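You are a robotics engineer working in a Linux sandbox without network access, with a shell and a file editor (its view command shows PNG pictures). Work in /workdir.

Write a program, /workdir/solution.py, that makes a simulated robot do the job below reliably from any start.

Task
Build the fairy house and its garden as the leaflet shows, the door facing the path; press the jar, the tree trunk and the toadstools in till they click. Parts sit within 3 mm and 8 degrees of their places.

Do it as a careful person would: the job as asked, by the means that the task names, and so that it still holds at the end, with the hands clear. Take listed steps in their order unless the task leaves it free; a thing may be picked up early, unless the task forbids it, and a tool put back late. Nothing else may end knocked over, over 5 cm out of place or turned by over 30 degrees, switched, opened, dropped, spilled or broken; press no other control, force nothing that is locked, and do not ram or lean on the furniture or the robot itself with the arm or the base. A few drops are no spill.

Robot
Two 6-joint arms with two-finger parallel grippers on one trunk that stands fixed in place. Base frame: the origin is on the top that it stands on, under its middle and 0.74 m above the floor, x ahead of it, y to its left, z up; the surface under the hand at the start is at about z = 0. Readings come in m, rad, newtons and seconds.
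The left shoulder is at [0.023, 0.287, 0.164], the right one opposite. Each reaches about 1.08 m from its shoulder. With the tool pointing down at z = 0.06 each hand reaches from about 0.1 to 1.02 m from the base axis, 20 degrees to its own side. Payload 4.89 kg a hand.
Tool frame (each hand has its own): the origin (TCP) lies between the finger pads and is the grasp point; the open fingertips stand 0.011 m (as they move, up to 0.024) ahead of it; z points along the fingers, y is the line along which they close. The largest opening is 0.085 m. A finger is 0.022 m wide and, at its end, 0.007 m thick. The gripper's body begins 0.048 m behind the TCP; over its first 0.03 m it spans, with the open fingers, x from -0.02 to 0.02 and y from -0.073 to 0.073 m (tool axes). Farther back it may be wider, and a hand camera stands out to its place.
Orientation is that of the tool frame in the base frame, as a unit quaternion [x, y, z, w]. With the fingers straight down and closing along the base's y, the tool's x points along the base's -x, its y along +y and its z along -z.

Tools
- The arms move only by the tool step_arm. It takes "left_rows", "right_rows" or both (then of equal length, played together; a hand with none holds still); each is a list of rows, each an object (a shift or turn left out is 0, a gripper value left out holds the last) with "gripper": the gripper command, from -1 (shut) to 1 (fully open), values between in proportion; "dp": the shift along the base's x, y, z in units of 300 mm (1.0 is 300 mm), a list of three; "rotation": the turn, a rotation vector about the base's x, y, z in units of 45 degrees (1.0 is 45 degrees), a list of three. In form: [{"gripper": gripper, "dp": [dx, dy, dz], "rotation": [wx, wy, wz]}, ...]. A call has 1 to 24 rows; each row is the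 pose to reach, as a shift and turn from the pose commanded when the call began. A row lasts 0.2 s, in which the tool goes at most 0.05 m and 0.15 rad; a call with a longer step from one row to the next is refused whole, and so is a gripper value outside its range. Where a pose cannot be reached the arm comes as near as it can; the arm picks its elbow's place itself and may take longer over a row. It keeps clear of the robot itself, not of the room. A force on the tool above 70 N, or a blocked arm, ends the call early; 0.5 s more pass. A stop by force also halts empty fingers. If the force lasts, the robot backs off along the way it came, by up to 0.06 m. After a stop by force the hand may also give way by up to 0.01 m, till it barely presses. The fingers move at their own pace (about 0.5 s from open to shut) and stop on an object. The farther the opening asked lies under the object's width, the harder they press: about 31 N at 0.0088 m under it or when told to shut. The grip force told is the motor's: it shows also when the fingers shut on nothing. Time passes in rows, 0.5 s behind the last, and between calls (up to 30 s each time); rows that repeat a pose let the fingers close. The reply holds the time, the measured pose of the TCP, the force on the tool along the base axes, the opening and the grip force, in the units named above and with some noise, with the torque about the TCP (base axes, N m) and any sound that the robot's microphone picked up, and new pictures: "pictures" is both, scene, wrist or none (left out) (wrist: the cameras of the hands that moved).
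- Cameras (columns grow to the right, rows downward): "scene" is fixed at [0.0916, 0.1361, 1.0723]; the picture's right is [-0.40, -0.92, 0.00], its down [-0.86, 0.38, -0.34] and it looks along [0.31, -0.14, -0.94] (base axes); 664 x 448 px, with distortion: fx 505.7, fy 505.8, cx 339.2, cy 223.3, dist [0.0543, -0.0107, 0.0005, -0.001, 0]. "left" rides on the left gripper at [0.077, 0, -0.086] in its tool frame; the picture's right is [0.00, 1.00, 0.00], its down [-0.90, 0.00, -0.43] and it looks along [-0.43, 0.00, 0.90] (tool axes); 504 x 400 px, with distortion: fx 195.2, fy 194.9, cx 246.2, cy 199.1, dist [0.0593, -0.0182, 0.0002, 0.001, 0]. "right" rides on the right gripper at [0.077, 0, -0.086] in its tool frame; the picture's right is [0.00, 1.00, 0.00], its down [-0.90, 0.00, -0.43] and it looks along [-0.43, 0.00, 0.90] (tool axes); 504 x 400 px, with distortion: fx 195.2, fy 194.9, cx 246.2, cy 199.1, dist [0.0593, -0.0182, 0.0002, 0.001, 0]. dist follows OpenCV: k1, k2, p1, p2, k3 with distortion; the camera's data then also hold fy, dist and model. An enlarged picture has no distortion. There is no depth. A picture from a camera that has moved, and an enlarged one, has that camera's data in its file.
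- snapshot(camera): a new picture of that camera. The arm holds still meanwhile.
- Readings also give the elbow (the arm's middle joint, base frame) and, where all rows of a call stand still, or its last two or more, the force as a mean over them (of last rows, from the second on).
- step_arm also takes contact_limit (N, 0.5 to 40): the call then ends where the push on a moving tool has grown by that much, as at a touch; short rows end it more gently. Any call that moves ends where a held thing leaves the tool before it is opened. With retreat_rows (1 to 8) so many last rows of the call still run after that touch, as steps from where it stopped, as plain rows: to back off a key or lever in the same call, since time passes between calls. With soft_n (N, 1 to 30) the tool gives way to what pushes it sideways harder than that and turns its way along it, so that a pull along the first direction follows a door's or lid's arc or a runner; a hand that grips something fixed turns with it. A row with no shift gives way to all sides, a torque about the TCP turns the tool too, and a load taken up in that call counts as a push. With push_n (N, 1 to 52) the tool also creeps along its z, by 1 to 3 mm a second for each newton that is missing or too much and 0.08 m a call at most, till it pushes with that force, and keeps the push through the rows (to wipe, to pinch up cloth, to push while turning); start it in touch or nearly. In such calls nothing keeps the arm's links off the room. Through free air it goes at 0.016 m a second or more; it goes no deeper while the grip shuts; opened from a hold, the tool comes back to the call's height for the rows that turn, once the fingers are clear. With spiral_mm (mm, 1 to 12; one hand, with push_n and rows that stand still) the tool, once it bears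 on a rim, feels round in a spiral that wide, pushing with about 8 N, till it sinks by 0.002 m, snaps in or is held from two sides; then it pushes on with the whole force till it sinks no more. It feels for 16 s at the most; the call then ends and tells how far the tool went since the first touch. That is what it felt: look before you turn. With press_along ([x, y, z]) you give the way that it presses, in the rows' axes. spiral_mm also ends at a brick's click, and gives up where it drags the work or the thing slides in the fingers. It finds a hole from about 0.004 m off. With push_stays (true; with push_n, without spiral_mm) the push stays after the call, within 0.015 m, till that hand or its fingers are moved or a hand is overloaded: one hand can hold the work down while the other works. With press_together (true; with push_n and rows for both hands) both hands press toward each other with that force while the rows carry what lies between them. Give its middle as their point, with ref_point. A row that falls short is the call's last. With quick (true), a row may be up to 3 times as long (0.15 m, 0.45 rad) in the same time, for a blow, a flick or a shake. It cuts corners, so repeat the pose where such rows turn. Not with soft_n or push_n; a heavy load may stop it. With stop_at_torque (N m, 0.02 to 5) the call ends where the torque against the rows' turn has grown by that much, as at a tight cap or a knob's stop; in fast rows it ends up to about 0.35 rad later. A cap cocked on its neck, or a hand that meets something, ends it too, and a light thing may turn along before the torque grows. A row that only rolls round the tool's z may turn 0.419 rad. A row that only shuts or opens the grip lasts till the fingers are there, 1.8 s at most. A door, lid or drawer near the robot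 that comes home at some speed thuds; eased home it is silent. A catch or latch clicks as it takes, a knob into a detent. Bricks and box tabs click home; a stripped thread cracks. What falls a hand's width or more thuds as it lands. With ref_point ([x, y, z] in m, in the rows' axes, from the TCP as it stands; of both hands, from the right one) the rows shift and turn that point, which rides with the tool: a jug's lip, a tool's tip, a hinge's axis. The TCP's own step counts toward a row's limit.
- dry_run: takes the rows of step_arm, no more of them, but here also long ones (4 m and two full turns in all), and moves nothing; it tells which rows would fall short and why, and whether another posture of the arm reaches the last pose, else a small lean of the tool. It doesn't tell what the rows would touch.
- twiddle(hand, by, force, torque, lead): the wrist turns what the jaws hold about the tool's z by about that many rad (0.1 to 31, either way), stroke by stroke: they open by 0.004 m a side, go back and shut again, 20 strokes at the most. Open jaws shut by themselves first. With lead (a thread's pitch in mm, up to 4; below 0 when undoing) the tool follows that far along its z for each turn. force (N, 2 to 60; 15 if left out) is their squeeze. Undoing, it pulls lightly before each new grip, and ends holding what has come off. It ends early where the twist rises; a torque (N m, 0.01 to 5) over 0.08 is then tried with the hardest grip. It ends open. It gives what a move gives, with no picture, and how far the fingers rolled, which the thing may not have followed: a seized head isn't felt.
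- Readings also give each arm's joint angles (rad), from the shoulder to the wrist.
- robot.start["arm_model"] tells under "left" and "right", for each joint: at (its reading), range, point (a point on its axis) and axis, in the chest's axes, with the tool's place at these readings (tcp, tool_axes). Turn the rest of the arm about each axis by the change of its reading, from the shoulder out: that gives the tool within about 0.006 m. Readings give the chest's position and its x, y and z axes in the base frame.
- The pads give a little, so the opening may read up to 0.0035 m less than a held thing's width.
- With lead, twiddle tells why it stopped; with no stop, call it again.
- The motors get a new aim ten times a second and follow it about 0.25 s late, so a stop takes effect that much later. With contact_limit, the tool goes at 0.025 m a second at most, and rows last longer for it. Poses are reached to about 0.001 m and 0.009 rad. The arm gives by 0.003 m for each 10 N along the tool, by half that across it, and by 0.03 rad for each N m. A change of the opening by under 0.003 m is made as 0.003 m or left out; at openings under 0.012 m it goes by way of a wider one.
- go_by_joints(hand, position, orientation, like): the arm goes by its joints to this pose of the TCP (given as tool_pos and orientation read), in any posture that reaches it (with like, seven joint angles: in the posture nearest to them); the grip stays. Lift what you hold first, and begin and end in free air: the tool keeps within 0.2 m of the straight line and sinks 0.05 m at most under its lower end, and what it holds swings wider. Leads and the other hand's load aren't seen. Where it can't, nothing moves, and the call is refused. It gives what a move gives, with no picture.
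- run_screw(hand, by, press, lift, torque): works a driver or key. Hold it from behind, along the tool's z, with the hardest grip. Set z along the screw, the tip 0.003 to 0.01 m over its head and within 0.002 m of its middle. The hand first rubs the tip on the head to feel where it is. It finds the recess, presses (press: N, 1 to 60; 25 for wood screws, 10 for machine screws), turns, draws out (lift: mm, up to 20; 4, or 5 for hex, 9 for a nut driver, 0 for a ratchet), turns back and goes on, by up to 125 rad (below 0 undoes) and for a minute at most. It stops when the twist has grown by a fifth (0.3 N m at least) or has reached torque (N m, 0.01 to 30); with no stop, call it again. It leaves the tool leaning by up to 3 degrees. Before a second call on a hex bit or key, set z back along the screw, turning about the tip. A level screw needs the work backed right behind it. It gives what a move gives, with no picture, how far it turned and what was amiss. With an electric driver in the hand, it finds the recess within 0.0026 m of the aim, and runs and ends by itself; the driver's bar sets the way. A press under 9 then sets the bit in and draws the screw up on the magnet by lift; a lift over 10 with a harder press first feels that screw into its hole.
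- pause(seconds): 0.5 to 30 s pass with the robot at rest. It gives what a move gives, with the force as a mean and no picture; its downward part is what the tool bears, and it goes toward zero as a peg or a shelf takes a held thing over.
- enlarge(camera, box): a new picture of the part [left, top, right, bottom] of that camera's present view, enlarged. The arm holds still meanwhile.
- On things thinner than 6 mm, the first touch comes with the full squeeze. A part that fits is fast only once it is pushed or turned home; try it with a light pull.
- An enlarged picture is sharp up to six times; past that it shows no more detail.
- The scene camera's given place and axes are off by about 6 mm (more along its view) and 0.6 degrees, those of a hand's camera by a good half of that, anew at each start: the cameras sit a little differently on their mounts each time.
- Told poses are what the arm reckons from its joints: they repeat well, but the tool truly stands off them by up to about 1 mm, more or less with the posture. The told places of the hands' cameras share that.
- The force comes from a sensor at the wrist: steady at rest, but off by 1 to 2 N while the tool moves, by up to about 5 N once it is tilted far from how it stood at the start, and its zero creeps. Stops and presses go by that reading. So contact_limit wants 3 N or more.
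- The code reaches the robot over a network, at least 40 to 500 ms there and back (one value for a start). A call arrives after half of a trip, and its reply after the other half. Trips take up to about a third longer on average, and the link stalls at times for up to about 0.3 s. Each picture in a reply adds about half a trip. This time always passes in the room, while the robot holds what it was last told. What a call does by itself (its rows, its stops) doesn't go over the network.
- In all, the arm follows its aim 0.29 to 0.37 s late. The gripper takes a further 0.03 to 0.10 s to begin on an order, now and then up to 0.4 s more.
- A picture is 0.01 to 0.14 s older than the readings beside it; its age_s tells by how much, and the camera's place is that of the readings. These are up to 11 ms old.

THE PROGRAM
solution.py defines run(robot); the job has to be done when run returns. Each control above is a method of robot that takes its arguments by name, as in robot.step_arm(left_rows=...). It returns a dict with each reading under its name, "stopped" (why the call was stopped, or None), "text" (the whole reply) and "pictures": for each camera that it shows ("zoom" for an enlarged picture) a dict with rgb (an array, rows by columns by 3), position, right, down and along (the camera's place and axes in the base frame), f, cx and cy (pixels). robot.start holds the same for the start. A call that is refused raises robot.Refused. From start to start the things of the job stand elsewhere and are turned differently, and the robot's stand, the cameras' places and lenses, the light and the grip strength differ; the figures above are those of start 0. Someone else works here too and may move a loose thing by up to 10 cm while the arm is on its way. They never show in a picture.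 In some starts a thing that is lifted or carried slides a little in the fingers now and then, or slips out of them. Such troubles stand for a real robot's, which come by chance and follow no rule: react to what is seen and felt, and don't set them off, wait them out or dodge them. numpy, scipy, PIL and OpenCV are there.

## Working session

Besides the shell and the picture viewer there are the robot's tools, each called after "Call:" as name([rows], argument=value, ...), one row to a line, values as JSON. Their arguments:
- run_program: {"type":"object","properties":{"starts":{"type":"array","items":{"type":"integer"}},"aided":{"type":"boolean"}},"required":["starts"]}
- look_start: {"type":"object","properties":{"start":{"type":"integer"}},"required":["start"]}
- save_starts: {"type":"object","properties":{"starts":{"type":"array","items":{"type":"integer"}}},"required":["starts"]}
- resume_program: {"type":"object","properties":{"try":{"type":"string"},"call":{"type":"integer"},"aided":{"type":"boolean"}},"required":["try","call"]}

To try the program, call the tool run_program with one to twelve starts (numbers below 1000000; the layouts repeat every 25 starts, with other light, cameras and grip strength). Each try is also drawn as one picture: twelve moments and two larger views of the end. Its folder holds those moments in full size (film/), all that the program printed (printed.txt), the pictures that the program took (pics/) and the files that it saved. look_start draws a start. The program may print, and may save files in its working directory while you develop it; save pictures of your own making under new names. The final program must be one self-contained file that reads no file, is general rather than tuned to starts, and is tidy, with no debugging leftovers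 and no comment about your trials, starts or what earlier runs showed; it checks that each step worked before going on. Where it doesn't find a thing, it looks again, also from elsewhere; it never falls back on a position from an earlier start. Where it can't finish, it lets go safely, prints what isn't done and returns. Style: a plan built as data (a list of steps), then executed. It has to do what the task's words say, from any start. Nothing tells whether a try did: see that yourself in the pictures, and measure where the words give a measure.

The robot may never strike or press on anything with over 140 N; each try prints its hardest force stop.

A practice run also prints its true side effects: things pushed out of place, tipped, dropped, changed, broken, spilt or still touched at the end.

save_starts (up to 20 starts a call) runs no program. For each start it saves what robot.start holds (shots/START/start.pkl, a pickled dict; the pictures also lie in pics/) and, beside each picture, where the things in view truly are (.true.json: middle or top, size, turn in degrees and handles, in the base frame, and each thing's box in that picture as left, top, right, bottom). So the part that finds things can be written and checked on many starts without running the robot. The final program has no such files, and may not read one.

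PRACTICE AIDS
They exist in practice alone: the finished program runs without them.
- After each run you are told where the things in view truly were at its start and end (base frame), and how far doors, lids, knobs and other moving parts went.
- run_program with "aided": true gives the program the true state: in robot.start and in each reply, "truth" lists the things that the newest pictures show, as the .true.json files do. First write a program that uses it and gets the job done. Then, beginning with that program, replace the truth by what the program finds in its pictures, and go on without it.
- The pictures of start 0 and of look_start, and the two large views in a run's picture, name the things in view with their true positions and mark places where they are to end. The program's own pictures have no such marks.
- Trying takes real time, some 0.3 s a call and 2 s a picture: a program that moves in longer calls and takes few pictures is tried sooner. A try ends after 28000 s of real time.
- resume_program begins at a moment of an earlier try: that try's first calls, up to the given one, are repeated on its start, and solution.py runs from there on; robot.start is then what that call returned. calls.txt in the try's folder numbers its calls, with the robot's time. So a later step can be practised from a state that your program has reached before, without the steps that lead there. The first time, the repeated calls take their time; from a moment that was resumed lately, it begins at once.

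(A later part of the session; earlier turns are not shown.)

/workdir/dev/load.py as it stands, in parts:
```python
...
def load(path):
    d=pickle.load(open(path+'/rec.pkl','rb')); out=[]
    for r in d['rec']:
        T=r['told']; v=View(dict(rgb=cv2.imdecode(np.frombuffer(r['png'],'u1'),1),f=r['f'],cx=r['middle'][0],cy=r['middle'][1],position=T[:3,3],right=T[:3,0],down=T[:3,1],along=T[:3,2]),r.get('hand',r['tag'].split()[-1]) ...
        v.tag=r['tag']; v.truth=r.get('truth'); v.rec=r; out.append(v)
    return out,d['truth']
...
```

Call:
run_program(starts=[66,40,102,103,104,105,106,107,108,109,110,111], aided=true)

```text
start 66: the program ran to its end; ended at 1220 s after 637 calls; force stops 0; side effects: none; picture: runs/030_start66/film.png
truly, at the start (base frame, m): garden slab middle [0.276, 0.004, 0.016], turned -92.0 degrees; small electric candle middle [0.185, 0.182, 0.037], turned 161.0 degrees; spotted roof middle [0.327, 0.312, 0.043], turned 90.0 degrees; chimney pot middle [0.318, 0.154, 0.015], turned -32.0 degrees; tree crown middle [0.215, 0.323, 0.037], turned 90.0 degrees; little bird middle [0.229, 0.374, 0.017], turned -156.0 degrees; picket fence middle [0.175, -0.218, 0.029], turned -90.0 degrees; picket fence middle [0.175, -0.312, 0.029], turned -90.0 degrees; picket fence middle [0.23, -0.218, 0.029], turned -90.0 degrees; picket fence middle [0.23, -0.312, 0.029], turned -90.0 degrees; garden arch middle [0.35, -0.265, 0.042], turned -90.0 degrees; cottage jar middle [0.429, 0.22, 0.029], turned -7.0 degrees; tree trunk middle [0.28, 0.195, 0.043], turned 90.0 degrees; toadstool middle [0.52, -0.313, 0.01], turned 40.0 degrees; toadstool middle [0.4, -0.256, 0.016], turned -5.0 degrees; toadstool middle [0.269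, -0.144, 0.01], turned 133.0 degrees
truly, at the end (base frame, m): garden slab middle [0.276, 0.004, 0.016], turned -93.0 degrees; spotted roof middle [0.306, 0.003, 0.117], turned 44.0 degrees; chimney pot middle [0.306, 0.003, 0.146], turned -51.0 degrees; tree crown middle [0.334, 0.088, 0.081], turned 64.0 degrees; little bird middle [0.335, 0.087, 0.106], turned -93.0 degrees; picket fence middle [0.257, -0.103, 0.033], turned -2.0 degrees; picket fence middle [0.204, -0.065, 0.033], turned 87.0 degrees; picket fence middle [0.211, 0.078, 0.033], turned -93.0 degrees; picket fence middle [0.267, 0.111, 0.033], turned 177.0 degrees; garden arch middle [0.208, 0.007, 0.046], turned -93.0 degrees; cottage jar middle [0.306, 0.003, 0.061], turned -90.0 degrees; tree trunk middle [0.334, 0.087, 0.047], turned 73.0 degrees; toadstool middle [0.325, -0.076, 0.032], turned 178.0 degrees; toadstool middle [0.251, -0.053, 0.032], turned -40.0 degrees; toadstool middle [0.256, 0.063, 0.032], turned 61.0 degrees; yellow t-shirt middle [0.483, 0.569, 0.032], its own corners (two of the hem, then the upper outer ends) [[0.404, 0.565, 0.001], [0.476, 0.573, 0.001], [0.532, 0.471, 0.001], [0.428, 0.646, 0.001]], the middle of its top edge [0.567, 0.546, 0.005], 21% lying open
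left side fence: the left side fence has slid too far for its seat; trying again
The fairy house and its garden are built.
157 pictures, t 1220.3 cpu 224

start 40: the program ran to its end; ended at 1142 s after 586 calls; force stops 0; side effects: none; picture: runs/030_start40/film.png
truly, at the start (base frame, m): garden slab middle [0.295, 0.0, 0.016], turned -90.0 degrees; small electric candle middle [0.19, 0.237, 0.037], turned -53.0 degrees; spotted roof middle [0.327, 0.312, 0.043], turned 90.0 degrees; chimney pot middle [0.233, 0.138, 0.008], turned 1.0 degrees; tree crown middle [0.215, 0.323, 0.037], turned 90.0 degrees; little bird middle [0.338, 0.413, 0.017], turned 73.0 degrees; picket fence middle [0.164, -0.207, 0.029], turned -90.0 degrees; picket fence middle [0.164, -0.301, 0.029], turned -90.0 degrees; picket fence middle [0.219, -0.207, 0.029], turned -90.0 degrees; picket fence middle [0.219, -0.301, 0.029], turned -90.0 degrees; garden arch middle [0.339, -0.255, 0.042], turned -90.0 degrees; cottage jar middle [0.367, 0.184, 0.047], turned 106.0 degrees; tree trunk middle [0.28, 0.195, 0.043], turned 90.0 degrees; toadstool middle [0.279, -0.192, 0.028], turned 90.0 degrees; toadstool middle [0.39, -0.274, 0.01], turned 50.0 degrees; toadstool middle [0.384, -0.146, 0.01], turned 88.0 degrees
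truly, at the end (base frame, m): garden slab middle [0.295, 0.0, 0.016], turned -90.0 degrees; small electric candle middle [0.325, 0.0, 0.047], turned -72.0 degrees; spotted roof middle [0.325, -0.001, 0.117], turned 25.0 degrees; chimney pot middle [0.325, -0.001, 0.146], turned -115.0 degrees; tree crown middle [0.35, 0.085, 0.081], turned 69.0 degrees; little bird middle [0.352, 0.085, 0.106], turned -90.0 degrees; picket fence middle [0.281, -0.107, 0.033], turned 180.0 degrees; picket fence middle [0.227, -0.072, 0.033], turned -90.0 degrees; picket fence middle [0.281, 0.107, 0.033], turned 0.0 degrees; picket fence middle [0.227, 0.072, 0.033], turned -90.0 degrees; garden arch middle [0.227, 0.0, 0.046], turned -90.0 degrees; cottage jar middle [0.325, 0.0, 0.061], turned -91.0 degrees; tree trunk middle [0.349, 0.086, 0.047], turned 74.0 degrees; toadstool middle [0.273, -0.058, 0.032], turned 107.0 degrees; toadstool middle [0.348, -0.078, 0.032], turned -169.0 degrees; toadstool middle [0.273, 0.058, 0.032], turned 62.0 degrees
The fairy house and its garden are built.
149 pictures, t 1141.6 cpu 214

start 102: the program ran to its end; ended at 1307 s after 739 calls; force stops 0; side effects: none; picture: runs/030_start102/film.png
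truly, at the start (base frame, m): garden slab middle [0.345, 0.0, 0.016], turned -90.0 degrees; small electric candle middle [0.266, 0.201, 0.037], turned 90.0 degrees; spotted roof middle [0.377, 0.312, 0.043], turned 90.0 degrees; chimney pot middle [0.22, 0.26, 0.022], turned 90.0 degrees; tree crown middle [0.265, 0.323, 0.037], turned 90.0 degrees; little bird middle [0.184, 0.451, 0.008], turned -130.0 degrees; picket fence middle [0.225, -0.218, 0.029], turned -90.0 degrees; picket fence middle [0.225, -0.312, 0.029], turned -90.0 degrees; picket fence middle [0.28, -0.218, 0.029], turned -90.0 degrees; picket fence middle [0.28, -0.312, 0.029], turned -90.0 degrees; garden arch middle [0.4, -0.265, 0.042], turned -90.0 degrees; cottage jar middle [0.458, 0.117, 0.039], turned -76.0 degrees; tree trunk middle [0.33, 0.195, 0.043], turned 90.0 degrees; toadstool middle [0.34, -0.203, 0.028], turned 90.0 degrees; toadstool middle [0.4, -0.144, 0.01], turned 132.0 degrees; toadstool middle [0.323, -0.405, 0.01], turned -144.0 degrees
truly, at the end (base frame, m): garden slab middle [0.345, 0.0, 0.016], turned -90.0 degrees; spotted roof middle [0.374, 0.0, 0.117], turned 42.0 degrees; chimney pot middle [0.374, -0.001, 0.146], turned 75.0 degrees; tree crown middle [0.399, 0.086, 0.081], turned -83.0 degrees; little bird middle [0.401, 0.086, 0.106], turned -90.0 degrees; picket fence middle [0.331, -0.107, 0.033], turned 0.0 degrees; picket fence middle [0.277, -0.072, 0.033], turned -90.0 degrees; picket fence middle [0.277, 0.072, 0.033], turned -90.0 degrees; picket fence middle [0.331, 0.107, 0.033], turned 0.0 degrees; garden arch middle [0.277, 0.0, 0.046], turned -90.0 degrees; cottage jar middle [0.375, 0.0, 0.061], turned -90.0 degrees; tree trunk middle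 [0.399, 0.086, 0.047], turned 88.0 degrees; toadstool middle [0.323, -0.058, 0.032], turned 109.0 degrees; toadstool middle [0.398, -0.078, 0.032], turned -177.0 degrees; toadstool middle [0.323, 0.058, 0.032], turned -137.0 degrees; yellow t-shirt middle [0.533, 0.57, 0.032], its own corners (two of the hem, then the upper outer ends) [[0.454, 0.565, 0.001], [0.526, 0.573, 0.001], [0.582, 0.471, 0.001], [0.478, 0.647, 0.001]], the middle of its top edge [0.617, 0.546, 0.005], 21% lying open
bird: stopped in row 3 (left hand): the held thing left the tool; the commanded pose is now the measured one; trying again
The fairy house and its garden are built.
184 pictures, t 1306.7 cpu 258

start 103: the program ran to its end; ended at 1059 s after 596 calls; force stops 0; side effects: none; picture: runs/030_start103/film.png
truly, at the start (base frame, m): garden slab middle [0.395, 0.1, 0.016], turned -90.0 degrees; small electric candle middle [0.333, 0.294, 0.037], turned -156.0 degrees; spotted roof middle [0.424, 0.42, 0.043], turned 93.0 degrees; chimney pot middle [0.271, 0.36, 0.022], turned 93.0 degrees; tree crown middle [0.312, 0.425, 0.037], turned 93.0 degrees; little bird middle [0.346, 0.374, 0.024], turned -87.0 degrees; picket fence middle [0.27, -0.118, 0.029], turned -93.0 degrees; picket fence middle [0.264, -0.212, 0.029], turned -93.0 degrees; picket fence middle [0.325, -0.122, 0.029], turned -93.0 degrees; picket fence middle [0.319, -0.215, 0.029], turned -93.0 degrees; garden arch middle [0.442, -0.175, 0.042], turned -93.0 degrees; cottage jar middle [0.517, 0.275, 0.028], turned -40.0 degrees; tree trunk middle [0.384, 0.301, 0.043], turned 93.0 degrees; toadstool middle [0.316, -0.054, 0.017], turned 136.0 degrees; toadstool middle [0.506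, -0.128, 0.01], turned 33.0 degrees; toadstool middle [0.509, -0.212, 0.01], turned -83.0 degrees
truly, at the end (base frame, m): garden slab middle [0.395, 0.1, 0.016], turned -90.0 degrees; small electric candle middle [0.425, 0.1, 0.047], turned -177.0 degrees; spotted roof middle [0.424, 0.1, 0.117], turned 44.0 degrees; chimney pot middle [0.425, 0.1, 0.146], turned 67.0 degrees; tree crown middle [0.45, 0.185, 0.081], turned 50.0 degrees; little bird middle [0.451, 0.185, 0.106], turned -90.0 degrees; picket fence middle [0.381, -0.007, 0.033], turned -180.0 degrees; picket fence middle [0.327, 0.028, 0.033], turned -90.0 degrees; picket fence middle [0.327, 0.172, 0.033], turned -90.0 degrees; picket fence middle [0.381, 0.207, 0.033], turned 0.0 degrees; garden arch middle [0.327, 0.1, 0.046], turned -90.0 degrees; cottage jar middle [0.425, 0.099, 0.061], turned -90.0 degrees; tree trunk middle [0.449, 0.186, 0.047], turned 80.0 degrees; toadstool middle [0.448, 0.022, 0.032], turned -161.0 degrees; toadstool middle [0.373, 0.042, 0.032], turned 167.0 degrees; toadstool middle [0.373, 0.158, 0.032], turned 12.0 degrees
The fairy house and its garden are built.
149 pictures, t 1058.9 cpu 217

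start 104: the program ran to its end; ended at 953 s after 521 calls; force stops 0; side effects: none; picture: runs/030_start104/film.png
truly, at the start (base frame, m): garden slab middle [0.356, 0.038, 0.016], turned -95.0 degrees; small electric candle middle [0.281, 0.274, 0.037], turned -52.0 degrees; spotted roof middle [0.381, 0.38, 0.043], turned 94.0 degrees; chimney pot middle [0.228, 0.318, 0.022], turned 94.0 degrees; tree crown middle [0.269, 0.384, 0.037], turned 94.0 degrees; little bird middle [0.303, 0.333, 0.024], turned -86.0 degrees; picket fence middle [0.225, -0.168, 0.029], turned -90.0 degrees; picket fence middle [0.225, -0.262, 0.029], turned -90.0 degrees; picket fence middle [0.28, -0.168, 0.029], turned -90.0 degrees; picket fence middle [0.28, -0.262, 0.029], turned -90.0 degrees; garden arch middle [0.4, -0.215, 0.042], turned -90.0 degrees; cottage jar middle [0.441, 0.24, 0.047], turned -16.0 degrees; tree trunk middle [0.342, 0.26, 0.043], turned 94.0 degrees; toadstool middle [0.385, -0.349, 0.01], turned 107.0 degrees; toadstool middle [0.34, -0.215, 0.028], turned 90.0 degrees; toadstool middle [0.209, -0.352, 0.01], turned -95.0 degrees
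truly, at the end (base frame, m): garden slab middle [0.356, 0.038, 0.016], turned -95.0 degrees; spotted roof middle [0.386, 0.036, 0.117], turned 49.0 degrees; chimney pot middle [0.386, 0.035, 0.146], turned 16.0 degrees; tree crown middle [0.417, 0.119, 0.081], turned 59.0 degrees; little bird middle [0.418, 0.119, 0.106], turned -95.0 degrees; picket fence middle [0.333, -0.068, 0.033], turned 175.0 degrees; picket fence middle [0.294, 0.115, 0.033], turned -95.0 degrees; picket fence middle [0.282, -0.028, 0.033], turned -94.0 degrees; picket fence middle [0.35, 0.146, 0.033], turned -5.0 degrees; garden arch middle [0.288, 0.043, 0.046], turned -94.0 degrees; cottage jar middle [0.386, 0.035, 0.061], turned -95.0 degrees; tree trunk middle [0.417, 0.119, 0.047], turned 78.0 degrees; toadstool middle [0.402, -0.044, 0.032], turned -142.0 degrees; toadstool middle [0.329, -0.018, 0.032], turned 115.0 degrees; toadstool middle [0.339, 0.097, 0.032], turned 41.0 degrees; yellow t-shirt middle [0.533, 0.619, 0.032], its own corners (two of the hem, then the upper outer ends) [[0.454, 0.615, 0.001], [0.526, 0.623, 0.001], [0.582, 0.521, 0.001], [0.478, 0.696, 0.001]], the middle of its top edge [0.617, 0.596, 0.005], 21% lying open
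The fairy house and its garden are built.
133 pictures, t 953.1 cpu 193

start 105: the program ran to its end; ended at 800 s after 484 calls; force stops 0; side effects: none; picture: runs/030_start105/film.png
truly, at the start (base frame, m): garden slab middle [0.427, 0.097, 0.016], turned -92.0 degrees; small electric candle middle [0.315, 0.269, 0.037], turned -151.0 degrees; spotted roof middle [0.431, 0.408, 0.043], turned 94.0 degrees; chimney pot middle [0.278, 0.344, 0.022], turned 94.0 degrees; tree crown middle [0.318, 0.411, 0.037], turned 94.0 degrees; little bird middle [0.353, 0.36, 0.024], turned -86.0 degrees; picket fence middle [0.274, -0.129, 0.029], turned -84.0 degrees; picket fence middle [0.284, -0.222, 0.029], turned -84.0 degrees; picket fence middle [0.329, -0.123, 0.029], turned -84.0 degrees; picket fence middle [0.339, -0.216, 0.029], turned -84.0 degrees; garden arch middle [0.453, -0.156, 0.042], turned -84.0 degrees; cottage jar middle [0.451, 0.317, 0.057], turned -51.0 degrees; tree trunk middle [0.393, 0.288, 0.043], turned 94.0 degrees; toadstool middle [0.386, -0.101, 0.028], turned 96.0 degrees; toadstool middle [0.393, -0.163, 0.028], turned 96.0 degrees; toadstool middle [0.4, -0.224, 0.028], turned 96.0 degrees
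truly, at the end (base frame, m): garden slab middle [0.427, 0.097, 0.016], turned -92.0 degrees; small electric candle middle [0.457, 0.096, 0.047], turned -177.0 degrees; spotted roof middle [0.456, 0.096, 0.117], turned 49.0 degrees; chimney pot middle [0.456, 0.096, 0.146], turned 63.0 degrees; tree crown middle [0.484, 0.181, 0.081], turned 56.0 degrees; little bird middle [0.485, 0.182, 0.106], turned -92.0 degrees; picket fence middle [0.41, -0.01, 0.033], turned 179.0 degrees; picket fence middle [0.357, 0.027, 0.033], turned -92.0 degrees; picket fence middle [0.361, 0.171, 0.033], turned -92.0 degrees; picket fence middle [0.416, 0.204, 0.033], turned -2.0 degrees; garden arch middle [0.359, 0.099, 0.046], turned -92.0 degrees; cottage jar middle [0.457, 0.096, 0.061], turned -91.0 degrees; tree trunk middle [0.484, 0.181, 0.047], turned 81.0 degrees; toadstool middle [0.478, 0.017, 0.032], turned 106.0 degrees; toadstool middle [0.404, 0.04, 0.032], turned 122.0 degrees; toadstool middle [0.407, 0.156, 0.032], turned 141.0 degrees
The fairy house and its garden are built.
127 pictures, t 799.8 cpu 188

start 106: the program ran to its end; ended at 1088 s after 613 calls; force stops 0; side effects: none; picture: runs/030_start106/film.png
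truly, at the start (base frame, m): garden slab middle [0.393, 0.175, 0.016], turned -91.0 degrees; small electric candle middle [0.322, 0.42, 0.037], turned 158.0 degrees; spotted roof middle [0.419, 0.476, 0.043], turned 90.0 degrees; chimney pot middle [0.262, 0.424, 0.022], turned 90.0 degrees; tree crown middle [0.307, 0.487, 0.037], turned 90.0 degrees; little bird middle [0.498, 0.448, 0.017], turned 25.0 degrees; picket fence middle [0.275, -0.068, 0.029], turned -90.0 degrees; picket fence middle [0.275, -0.162, 0.029], turned -90.0 degrees; picket fence middle [0.33, -0.068, 0.029], turned -90.0 degrees; picket fence middle [0.33, -0.162, 0.029], turned -90.0 degrees; garden arch middle [0.45, -0.115, 0.042], turned -90.0 degrees; cottage jar middle [0.452, 0.377, 0.047], turned 33.0 degrees; tree trunk middle [0.372, 0.359, 0.043], turned 90.0 degrees; toadstool middle [0.385, 0.029, 0.021], turned 90.0 degrees; toadstool middle [0.3, -0.251, 0.01], turned -147.0 degrees; toadstool middle [0.512, -0.109, 0.01], turned 45.0 degrees
truly, at the end (base frame, m): garden slab middle [0.393, 0.175, 0.016], turned -91.0 degrees; spotted roof middle [0.423, 0.175, 0.117], turned 45.0 degrees; chimney pot middle [0.423, 0.175, 0.146], turned 58.0 degrees; tree crown middle [0.449, 0.26, 0.081], turned 34.0 degrees; little bird middle [0.45, 0.26, 0.106], turned -91.0 degrees; picket fence middle [0.376, 0.068, 0.033], turned 179.0 degrees; picket fence middle [0.324, 0.105, 0.033], turned -91.0 degrees; picket fence middle [0.327, 0.249, 0.033], turned -91.0 degrees; picket fence middle [0.382, 0.282, 0.033], turned -2.0 degrees; garden arch middle [0.326, 0.177, 0.046], turned -92.0 degrees; cottage jar middle [0.423, 0.174, 0.061], turned -89.0 degrees; toadstool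 middle [0.444, 0.096, 0.032], turned 53.0 degrees; toadstool middle [0.37, 0.117, 0.032], turned -103.0 degrees; toadstool middle [0.373, 0.233, 0.032], turned 33.0 degrees; house board middle [0.357, 0.429, 0.009], turned -90.0 degrees; yellow t-shirt middle [0.583, 0.719, 0.032], its own corners (two of the hem, then the upper outer ends) [[0.504, 0.715, 0.001], [0.576, 0.723, 0.001], [0.632, 0.621, 0.001], [0.528, 0.796, 0.001]], the middle of its top edge [0.667, 0.696, 0.005], 21% lying open
The fairy house and its garden are built.
148 pictures, t 1087.5 cpu 234

start 107: the program ran to its end; ended at 1077 s after 584 calls; force stops 0; side effects: none; picture: runs/030_start107/film.png
truly, at the start (base frame, m): garden slab middle [0.417, 0.137, 0.016], turned 95.0 degrees; small electric candle middle [0.25, 0.332, 0.037], turned -44.0 degrees; spotted roof middle [0.413, 0.445, 0.043], turned 92.0 degrees; chimney pot middle [0.33, 0.528, 0.015], turned -25.0 degrees; tree crown middle [0.301, 0.452, 0.037], turned 92.0 degrees; little bird middle [0.334, 0.4, 0.024], turned -88.0 degrees; picket fence middle [0.275, -0.068, 0.029], turned -90.0 degrees; picket fence middle [0.275, -0.162, 0.029], turned -90.0 degrees; picket fence middle [0.33, -0.068, 0.029], turned -90.0 degrees; picket fence middle [0.33, -0.162, 0.029], turned -90.0 degrees; garden arch middle [0.45, -0.115, 0.042], turned -90.0 degrees; cottage jar middle [0.446, 0.34, 0.047], turned 27.0 degrees; tree trunk middle [0.37, 0.326, 0.043], turned 92.0 degrees; toadstool middle [0.5, -0.178, 0.016], turned -12.0 degrees; toadstool middle [0.531, -0.087, 0.01], turned -77.0 degrees; toadstool middle [0.427, -0.267, 0.01], turned 31.0 degrees
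truly, at the end (base frame, m): garden slab middle [0.417, 0.137, 0.016], turned 95.0 degrees; spotted roof middle [0.387, 0.134, 0.117], turned 35.0 degrees; chimney pot middle [0.387, 0.134, 0.146], turned -90.0 degrees; tree crown middle [0.371, 0.046, 0.081], turned 27.0 degrees; little bird middle [0.37, 0.046, 0.106], turned 95.0 degrees; picket fence middle [0.42, 0.245, 0.033], turned -175.0 degrees; picket fence middle [0.478, 0.214, 0.033], turned -84.0 degrees; picket fence middle [0.441, 0.032, 0.033], turned -175.0 degrees; picket fence middle [0.491, 0.072, 0.033], turned -85.0 degrees; garden arch middle [0.484, 0.143, 0.046], turned -85.0 degrees; cottage jar middle [0.387, 0.134, 0.061], turned 96.0 degrees; tree trunk middle [0.371, 0.046, 0.047], turned 54.0 degrees; toadstool middle [0.356, 0.209, 0.032], turned -145.0 degrees; toadstool middle [0.433, 0.196, 0.032], turned -63.0 degrees; toadstool middle [0.444, 0.081, 0.032], turned 102.0 degrees; house board middle [0.353, 0.396, 0.009], turned -88.0 degrees
The fairy house and its garden are built.
147 pictures, t 1077.0 cpu 221

start 108: the program ran to its end; ended at 1158 s after 628 calls; force stops 0; side effects: none; picture: runs/030_start108/film.png
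truly, at the start (base frame, m): garden slab middle [0.395, 0.15, 0.016], turned -90.0 degrees; small electric candle middle [0.331, 0.403, 0.037], turned 10.0 degrees; spotted roof middle [0.434, 0.477, 0.043], turned 82.0 degrees; chimney pot middle [0.34, 0.324, 0.008], turned 172.0 degrees; tree crown middle [0.325, 0.503, 0.037], turned 82.0 degrees; little bird middle [0.348, 0.446, 0.024], turned -98.0 degrees; picket fence middle [0.275, -0.068, 0.029], turned -90.0 degrees; picket fence middle [0.275, -0.162, 0.029], turned -90.0 degrees; picket fence middle [0.33, -0.068, 0.029], turned -90.0 degrees; picket fence middle [0.33, -0.162, 0.029], turned -90.0 degrees; garden arch middle [0.45, -0.115, 0.042], turned -90.0 degrees; cottage jar middle [0.457, 0.335, 0.047], turned 131.0 degrees; tree trunk middle [0.371, 0.367, 0.043], turned 82.0 degrees; toadstool middle [0.361, 0.015, 0.022], turned 67.0 degrees; toadstool middle [0.495, -0.046, 0.01], turned -68.0 degrees; toadstool middle [0.399, -0.233, 0.01], turned -122.0 degrees
truly, at the end (base frame, m): garden slab middle [0.395, 0.15, 0.016], turned -90.0 degrees; spotted roof middle [0.425, 0.151, 0.117], turned 32.0 degrees; chimney pot middle [0.425, 0.151, 0.146], turned -128.0 degrees; tree crown middle [0.449, 0.236, 0.081], turned 26.0 degrees; little bird middle [0.451, 0.236, 0.106], turned -90.0 degrees; picket fence middle [0.327, 0.078, 0.033], turned -90.0 degrees; picket fence middle [0.381, 0.043, 0.033], turned 0.0 degrees; picket fence middle [0.381, 0.257, 0.033], turned 1.0 degrees; picket fence middle [0.327, 0.222, 0.033], turned -90.0 degrees; garden arch middle [0.327, 0.15, 0.046], turned -90.0 degrees; cottage jar middle [0.425, 0.15, 0.061], turned -90.0 degrees; toadstool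 middle [0.448, 0.072, 0.032], turned 41.0 degrees; toadstool middle [0.373, 0.092, 0.032], turned -78.0 degrees; toadstool middle [0.373, 0.208, 0.032], turned 14.0 degrees; house board middle [0.366, 0.439, 0.009], turned -98.0 degrees; yellow t-shirt middle [0.583, 0.719, 0.032], its own corners (two of the hem, then the upper outer ends) [[0.504, 0.715, 0.001], [0.576, 0.723, 0.001], [0.632, 0.621, 0.001], [0.528, 0.796, 0.001]], the middle of its top edge [0.667, 0.696, 0.005], 21% lying open
yellow toadstool: the yellow toadstool is not where it was; trying again
The fairy house and its garden are built.
160 pictures, t 1158.3 cpu 371

start 109: the program ran to its end; ended at 1026 s after 585 calls; force stops 0; side effects: none; picture: runs/030_start109/film.png
truly, at the start (base frame, m): garden slab middle [0.365, -0.058, 0.016], turned -85.0 degrees; small electric candle middle [0.243, 0.191, 0.037], turned 87.0 degrees; spotted roof middle [0.377, 0.262, 0.043], turned 90.0 degrees; chimney pot middle [0.23, 0.089, 0.008], turned -18.0 degrees; tree crown middle [0.265, 0.273, 0.037], turned 90.0 degrees; little bird middle [0.256, 0.325, 0.017], turned 139.0 degrees; picket fence middle [0.225, -0.268, 0.029], turned -90.0 degrees; picket fence middle [0.225, -0.362, 0.029], turned -90.0 degrees; picket fence middle [0.28, -0.268, 0.029], turned -90.0 degrees; picket fence middle [0.28, -0.362, 0.029], turned -90.0 degrees; garden arch middle [0.4, -0.315, 0.042], turned -90.0 degrees; cottage jar middle [0.486, 0.17, 0.029], turned -2.0 degrees; tree trunk middle [0.33, 0.145, 0.043], turned 90.0 degrees; toadstool middle [0.54, -0.333, 0.01], turned 49.0 degrees; toadstool middle [0.34, -0.315, 0.028], turned 90.0 degrees; toadstool middle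 [0.451, -0.347, 0.01], turned -72.0 degrees
truly, at the end (base frame, m): garden slab middle [0.365, -0.058, 0.016], turned -85.0 degrees; spotted roof middle [0.395, -0.055, 0.117], turned 52.0 degrees; chimney pot middle [0.395, -0.055, 0.146], turned -73.0 degrees; tree crown middle [0.412, 0.031, 0.081], turned 61.0 degrees; little bird middle [0.413, 0.031, 0.106], turned -86.0 degrees; picket fence middle [0.303, -0.136, 0.033], turned -86.0 degrees; picket fence middle [0.359, -0.166, 0.033], turned -176.0 degrees; picket fence middle [0.292, 0.008, 0.033], turned -86.0 degrees; picket fence middle [0.342, 0.047, 0.033], turned 4.0 degrees; garden arch middle [0.297, -0.064, 0.046], turned -85.0 degrees; cottage jar middle [0.395, -0.056, 0.061], turned -86.0 degrees; tree trunk middle [0.412, 0.032, 0.047], turned 78.0 degrees; toadstool middle [0.424, -0.132, 0.032], turned -171.0 degrees; toadstool middle [0.348, -0.118, 0.032], turned 122.0 degrees; toadstool middle [0.339, -0.002, 0.032], turned -140.0 degrees; yellow t-shirt middle [0.533, 0.519, 0.032], its own corners (two of the hem, then the upper outer ends) [[0.454, 0.515, 0.001], [0.526, 0.523, 0.001], [0.582, 0.421, 0.001], [0.478, 0.596, 0.001]], the middle of its top edge [0.617, 0.496, 0.005], 21% lying open
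The fairy house and its garden are built.
151 pictures, t 1026.0 cpu 228

start 110: the program ran to its end; ended at 1126 s after 649 calls; force stops 0; side effects: none; picture: runs/030_start110/film.png
truly, at the start (base frame, m): garden slab middle [0.345, -0.05, 0.016], turned -90.0 degrees; small electric candle middle [0.21, 0.148, 0.037], turned 58.0 degrees; spotted roof middle [0.377, 0.262, 0.043], turned 90.0 degrees; chimney pot middle [0.285, 0.327, 0.015], turned 162.0 degrees; tree crown middle [0.265, 0.273, 0.037], turned 90.0 degrees; little bird middle [0.295, 0.103, 0.017], turned 113.0 degrees; picket fence middle [0.225, -0.268, 0.029], turned -90.0 degrees; picket fence middle [0.225, -0.362, 0.029], turned -90.0 degrees; picket fence middle [0.28, -0.268, 0.029], turned -90.0 degrees; picket fence middle [0.28, -0.362, 0.029], turned -90.0 degrees; garden arch middle [0.4, -0.315, 0.042], turned -90.0 degrees; cottage jar middle [0.402, 0.117, 0.047], turned -40.0 degrees; tree trunk middle [0.33, 0.145, 0.043], turned 90.0 degrees; toadstool middle [0.289, -0.435, 0.01], turned 35.0 degrees; toadstool middle [0.327, -0.199, 0.016], turned 85.0 degrees; toadstool middle [0.485, -0.372, 0.01], turned -27.0 degrees
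truly, at the end (base frame, m): garden slab middle [0.345, -0.05, 0.016], turned -90.0 degrees; spotted roof middle [0.375, -0.051, 0.117], turned 47.0 degrees; chimney pot middle [0.375, -0.051, 0.146], turned 102.0 degrees; tree crown middle [0.399, 0.035, 0.081], turned 58.0 degrees; little bird middle [0.401, 0.034, 0.106], turned -88.0 degrees; picket fence middle [0.331, -0.157, 0.033], turned 180.0 degrees; picket fence middle [0.277, -0.122, 0.033], turned -90.0 degrees; picket fence middle [0.277, 0.022, 0.033], turned -90.0 degrees; picket fence middle [0.331, 0.057, 0.033], turned 0.0 degrees; garden arch middle [0.277, -0.05, 0.046], turned -90.0 degrees; cottage jar middle [0.375, -0.05, 0.061], turned -89.0 degrees; tree trunk middle [0.399, 0.035, 0.047], turned 88.0 degrees; toadstool middle [0.398, -0.128, 0.032], turned -22.0 degrees; toadstool middle [0.323, -0.108, 0.032], turned -37.0 degrees; toadstool middle [0.323, 0.008, 0.032], turned 85.0 degrees; yellow t-shirt middle [0.533, 0.52, 0.032], its own corners (two of the hem, then the upper outer ends) [[0.454, 0.515, 0.001], [0.526, 0.523, 0.001], [0.582, 0.421, 0.001], [0.478, 0.597, 0.001]], the middle of its top edge [0.617, 0.496, 0.005], 21% lying open
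The fairy house and its garden are built.
161 pictures, t 1125.8 cpu 228

start 111: the program ran to its end; ended at 930 s after 532 calls; force stops 0; side effects: none; picture: runs/030_start111/film.png
truly, at the start (base frame, m): garden slab middle [0.392, 0.04, 0.016], turned 179.0 degrees; small electric candle middle [0.323, 0.33, 0.037], turned -32.0 degrees; spotted roof middle [0.419, 0.424, 0.043], turned 89.0 degrees; chimney pot middle [0.261, 0.375, 0.022], turned 89.0 degrees; tree crown middle [0.307, 0.437, 0.037], turned 89.0 degrees; little bird middle [0.347, 0.251, 0.017], turned -126.0 degrees; picket fence middle [0.275, -0.118, 0.029], turned -90.0 degrees; picket fence middle [0.275, -0.212, 0.029], turned -90.0 degrees; picket fence middle [0.33, -0.118, 0.029], turned -90.0 degrees; picket fence middle [0.33, -0.212, 0.029], turned -90.0 degrees; garden arch middle [0.45, -0.165, 0.042], turned -90.0 degrees; cottage jar middle [0.46, 0.292, 0.047], turned 149.0 degrees; tree trunk middle [0.37, 0.308, 0.043], turned 89.0 degrees; toadstool middle [0.39, -0.103, 0.028], turned 90.0 degrees; toadstool middle [0.466, -0.308, 0.01], turned 6.0 degrees; toadstool middle [0.402, -0.282, 0.01], turned -39.0 degrees
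truly, at the end (base frame, m): garden slab middle [0.392, 0.04, 0.016], turned 179.0 degrees; small electric candle middle [0.392, 0.01, 0.047], turned -74.0 degrees; spotted roof middle [0.391, 0.01, 0.117], turned 36.0 degrees; chimney pot middle [0.391, 0.009, 0.146], turned 44.0 degrees; tree crown middle [0.478, -0.017, 0.081], turned 14.0 degrees; little bird middle [0.478, -0.019, 0.106], turned 179.0 degrees; picket fence middle [0.285, 0.056, 0.033], turned -91.0 degrees; picket fence middle [0.321, 0.109, 0.033], turned -1.0 degrees; picket fence middle [0.466, 0.106, 0.033], turned 179.0 degrees; picket fence middle [0.5, 0.052, 0.033], turned -91.0 degrees; garden arch middle [0.394, 0.108, 0.046], turned -1.0 degrees; cottage jar middle [0.392, 0.01, 0.061], turned 179.0 degrees; tree trunk middle [0.478, -0.016, 0.047], turned 57.0 degrees; toadstool middle [0.335, 0.063, 0.032], turned 103.0 degrees; toadstool middle [0.314, -0.012, 0.032], turned 51.0 degrees; toadstool middle [0.451, 0.061, 0.032], turned 106.0 degrees
The fairy house and its garden are built.
133 pictures, t 929.9 cpu 195
```

```bash
cd /workdir/dev; cat s40.py; grep "mapped leaflet" ../runs/030_start{66,40}/log.txt; grep -h "BUILT bird\|BUILT tree crown" ../runs/030_*/log.txt | cut -c1-80; sed -n 89,124p ../src/10_shapes.py
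```

```text
import pickle,sys,glob,numpy as np
SE={'small electric candle':[(0,30,47)],'cottage jar':[(0,30,61)],'toadstool':[(-58,-22,32),(58,-22,32),(78,53,32)],'tree trunk':[(-86,54,47)],'tree crown':[(-86,54,81)],'little bird':[(-86,55,106)],'spotted roof':[(0,30,117)],'chimney pot':[(0,30,146)],'picket fence':[(-72,-68,33),(72,-68,33),(-107,-14,33),(107,-14,33)],'garden arch':[(0,-68,46)]}
for d in sorted(glob.glob('../runs/%s_start*'%sys.argv[1])):
    R=pickle.load(open(d+'/rec.pkl','rb'))['rec']
    T={}
    for r in R[-3:]:
        for t in r['truth'] or []: T[t['name'],round(t['centre'][0],2),round(t['centre'][1],2)]=t
    S=[t for t in T.values() if t['name']=='garden slab'][0]; a=np.radians(S['yaw']); M=np.array([[np.cos(a),np.sin(a)],[-np.sin(a),np.cos(a)]])
    out=[]
    for t in T.values():
        if t['name'] in SE:
            p=M@(np.array(t['centre'][:2])-S['centre'][:2])*1000
            s=min(SE[t['name']],key=lambda s:np.hypot(*(p-s[:2]))); e=np.hypot(*(p-s[:2]))
            if e>0.9 or t['tilt']>1 or t['name'] in('cottage jar','little bird'): out.append('%s %s t%s'%(t['name'].split()[-1],(p-s[:2]).round(1).tolist(),t['tilt'])+(' y%.0f'%((t['yaw']-S['yaw']+180)%360-180) if t['name'] in('cottage jar','little bird') else ''))
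    print(d[-8:],S['centre'],S['yaw'],'; '.join(out))
../runs/030_start66/log.txt: 144.8 mapped leaflet [526.2, -0.2, 132.5] tilt 0 dir 18 yaw -90
../runs/030_start40/log.txt:  98.9 mapped leaflet [522.7, 36.5, 132.5] tilt 0 dir 15 yaw -87
 739.8 BUILT tree crown [-0.8, 0.6, 0.5] 0.0 cpu 157
 975.8 BUILT bird [0.3, 0.3, 1.2] 0.1 cpu 214
 679.5 BUILT tree crown [0.1, -1.0, 0.5] 0.0 cpu 162
 719.9 BUILT bird [0.9, -1.7, 0.4] 0.0 cpu 171
 554.7 BUILT tree crown [1.3, -1.0, 0.7] 0.0 cpu 139
 595.7 BUILT bird [0.8, -0.0, 0.5] 0.3 cpu 149
 430.1 BUILT tree crown [0.4, -0.4, 0.2] 0.0 cpu 132
 472.3 BUILT bird [0.1, 0.5, 0.4] 0.1 cpu 140
 678.9 BUILT tree crown [-0.4, 0.2, 1.2] 0.0 cpu 181
 723.3 BUILT bird [-1.0, 0.2, 1.0] 0.1 cpu 190
 669.1 BUILT tree crown [-0.3, 0.8, 0.4] 0.0 cpu 165
 718.0 BUILT bird [0.6, 0.4, 0.1] 0.0 cpu 174
 770.1 BUILT tree crown [0.7, 0.6, 0.6] 0.0 cpu 317
 808.2 BUILT bird [1.2, 0.5, 0.2] 0.6 cpu 326
 601.1 BUILT tree crown [-0.4, -1.0, 0.9] 0.0 cpu 169
 685.0 BUILT bird [0.3, -0.4, 0.6] 0.2 cpu 184
 667.7 BUILT tree crown [-0.3, -1.4, 1.1] 0.0 cpu 159
 778.4 BUILT bird [0.2, -1.9, 0.8] 2.6 cpu 184
 551.3 BUILT tree crown [0.2, -1.2, 0.8] 0.0 cpu 138
 592.5 BUILT bird [0.4, -1.9, 0.3] 0.3 cpu 149
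 663.3 BUILT tree crown [1.2, -0.9, 0.2] 0.0 cpu 159
 720.1 BUILT bird [1.3, -0.6, 0.3] 0.0 cpu 169
 697.6 BUILT tree crown [0.5, 0.0, 0.9] 0.0 cpu 164
 747.0 BUILT bird [0.7, -0.4, 0.7] 0.1 cpu 174
LEAFLET_TOP = (135, 265)
STOOL_SEATS = [(-58, -22), (58, -22), (78, 53)]
TRUNK_SEAT, RING = (-86, 54), (0, 30)
SMALL_HOLES = [(s * x, y) for s in (-1, 1) for x, y in [(17, -68), (50, -68), (94, -68), (107, -36), (107, 8)]]
TAIL = solid("blue", [(x, y, z + d) for x in (-2.9, 2.9) for y, z in ((5, 18), (12.9, 22.7)) for d in (-1, 1)])

SHAPES = {
    "slab": [plate("lawn", 240, 170, 22, 12.7)]
            + [spot("white", (9.35, 6.1), 22.5, (2 * (i % 2) - 1, -7 - 14 * i)) for i in range(6)]
            + [spot("dark", 3.5, 22, at) for at in SMALL_HOLES]
            + [spot("dark", 4.5, 22, at) for at in STOOL_SEATS + [TRUNK_SEAT]]
            + [lathe("wood", (28.8, 22), (28.8, 32), at=RING)]
            + [spot("dark", 25.5, 32, RING), spot("wood", 21.5, 32, RING)],
    "board": [plate("wood", 200, 240, 18, 6)],
    "leaflet": [solid("paper", [(x, *side) for x in (-210, 210) for side in ((0, 0), LEAFLET_TOP, (140, 263), (5, 0))]),
                drawing((72, 13), (170, 13), (170, 82), (72, 82)),
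                drawing((-89, 30), (-88, 39), (-68, 66), (7, 52), (7, 45), (-13, 13))],
    "candle": [lathe("white", (17.9, 0), (17.9, 17.5), (17, 19)),
               lathe("yellow", (3, 19), (4.3, 23.5), (3.2, 30.5), (0.3, 37.5))],
    "jar": [lathe("cream", (29, 15), (29, 75.5)), spot("white", 29, 75.5), spot("white", 29, 15, faces=-UP),
            lathe("glass", (25, 0), (25, 15)), lathe("glass", (29, 75.5), (27, 78))],
    "yellow toadstool": toadstool("yellow"),
    "red toadstool": toadstool("red"),
    "trunk": [peg(4), lathe("bark", (8.5, 11), (6.5, 51)), lathe("peg", (3, 51), (3, 70), (2.2, 71))],
    "crown": [lathe("leaf", *arc(21.4, 22.9, 19, -56, 56)), spot("dark", 3.4, 38), spot("dark", 3.4, 0, faces=-UP)],
    "bird": [peg(3), lathe("blue", (4.8, 11), (7.3, 14), (8.15, 18), (7.2, 22), (4.8, 25.2)),
             lathe("blue", *arc(5.55, 5.55, 28.5), at=(0, -1.9)), TAIL,
             solid("yellow", [(0, -11.7, 28.7)] + [(x, -7.1, 28.7 + z) for x, z in 1.7 * circle(8)])],
    "roof": [lathe("red", (43.1, 0), (42.2, 5), (39.7, 10), (36, 16), (31, 22), (24, 27), (14, 31), (8, 33)),
             lathe("grey", (10.5, 31), (10.5, 50)), spot("dark", 3.4, 50)],
    "pot": [peg(3), lathe("clay", (7.5, 11), (6.8, 26)), lathe("clay", (8, 26), (8, 30)), spot("grey", 5.5, 30)],
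    "fence": [peg(3, -22), peg(3, 22)] + [picket(x) for x in range(-22, 23, 11)]
             + [solid("white", product((-29, 29), (-2, 2), (h - 2, h + 2))) for h in (19.8, 33)],
    "arch": [peg(3, -17), peg(3, 17)] + hoop(17, 47.7, 4.3)
            + [lathe("pink", (4.3, 11), (4.3, 47.7), at=(x, 0)) for x in (-17, 17)],
}
```

```bash
cd /workdir/dev; cat > s54.py <<'E'
import pickle,sys,glob,numpy as np,json
SE={'tree trunk':(-86,54),'tree crown':(-86,54),'little bird':(-86,54.6),'spotted roof':(0,30),'chimney pot':(0,30)}
D={k:[] for k in SE}
for d in sorted(glob.glob('../runs/02[4678]_start*')+glob.glob('../runs/030_start*')):
    if 'are built' not in open(d+'/printed.txt').read(): continue
    R=pickle.load(open(d+'/rec.pkl','rb'))['rec']
    T={}
    for r in R[-3:]:
        for t in r['truth'] or []: T[t['name']]=t
    S=T['garden slab']; a=np.radians(S['yaw']); M=np.array([[np.cos(a),-np.sin(a)],[np.sin(a),np.cos(a)]])
    for k,s in SE.items():
        if k in T: D[k].append((*((np.array(T[k]['centre'][:2])-S['centre'][:2])*1000-M@s),T[k]['tilt'],d[-12:]))
for k,v in D.items():
    a=np.array([x[:3] for x in v]); n=np.hypot(a[:,0],a[:,1])
    print(k,len(a),'mean',a.mean(0).round(2),'sd',a.std(0).round(2),'largest',[(round(n[i],1),v[i][3]) for i in np.argsort(-n)[:5]])
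for c in ('left','right','scene'):
    d=json.load(open(f'../shots/40/pics/000_{c}.true.json')); L=d['things'] if 'things' in d else list(d.values())[0]
    print([(t.get('centre'),t.get('yaw')) for t in L if 'leaf' in t['name'] or 'fairy' in t['name']])
E
python3 s54.py; grep "mapped leaflet" ../runs/*_start{15,65,90,40}/log.txt
```

```text
tree trunk 56 mean [ 0.13 -0.18  0.25] sd [0.5  0.4  0.43] largest [(np.float64(1.8), '/024_start31'), (np.float64(1.7), '/024_start41'), (np.float64(1.5), '/027_start64'), (np.float64(1.2), '/028_start56'), (np.float64(1.1), '030_start111')]
tree crown 56 mean [ 0.34 -0.2   3.46] sd [ 0.68  0.67 23.81] largest [(np.float64(1.8), '/026_start39'), (np.float64(1.8), '/024_start31'), (np.float64(1.8), '/027_start87'), (np.float64(1.8), '030_start111'), (np.float64(1.7), '/027_start62')]
little bird 56 mean [ 0.8  -0.17  0.25] sd [0.88 0.92 0.43] largest [(np.float64(3.1), '030_start111'), (np.float64(2.9), '/024_start43'), (np.float64(2.6), '/030_start40'), (np.float64(2.6), '/024_start28'), (np.float64(2.4), '030_start110')]
spotted roof 56 mean [-0.15  0.35  0.  ] sd [0.61 0.51 0.  ] largest [(np.float64(1.4), '/024_start28'), (np.float64(1.4), '/024_start49'), (np.float64(1.4), '/028_start53'), (np.float64(1.3), '/028_start57'), (np.float64(1.1), '/027_start64')]
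chimney pot 56 mean [-0.1   0.37  0.  ] sd [0.66 0.68 0.  ] largest [(np.float64(2.2), '/024_start28'), (np.float64(1.8), '/024_start43'), (np.float64(1.4), '/027_start62'), (np.float64(1.4), '/028_start60'), (np.float64(1.4), '/024_start48')]
[]
[]
[]
../runs/027_start65/log.txt:  90.2 mapped leaflet [521.1, 36.9, 132.5] tilt 0 dir 13 yaw -86
../runs/027_start90/log.txt: 104.1 mapped leaflet [521.7, 36.2, 132.5] tilt 0 dir 15 yaw -87
../runs/030_start40/log.txt:  98.9 mapped leaflet [522.7, 36.5, 132.5] tilt 0 dir 15 yaw -87
```

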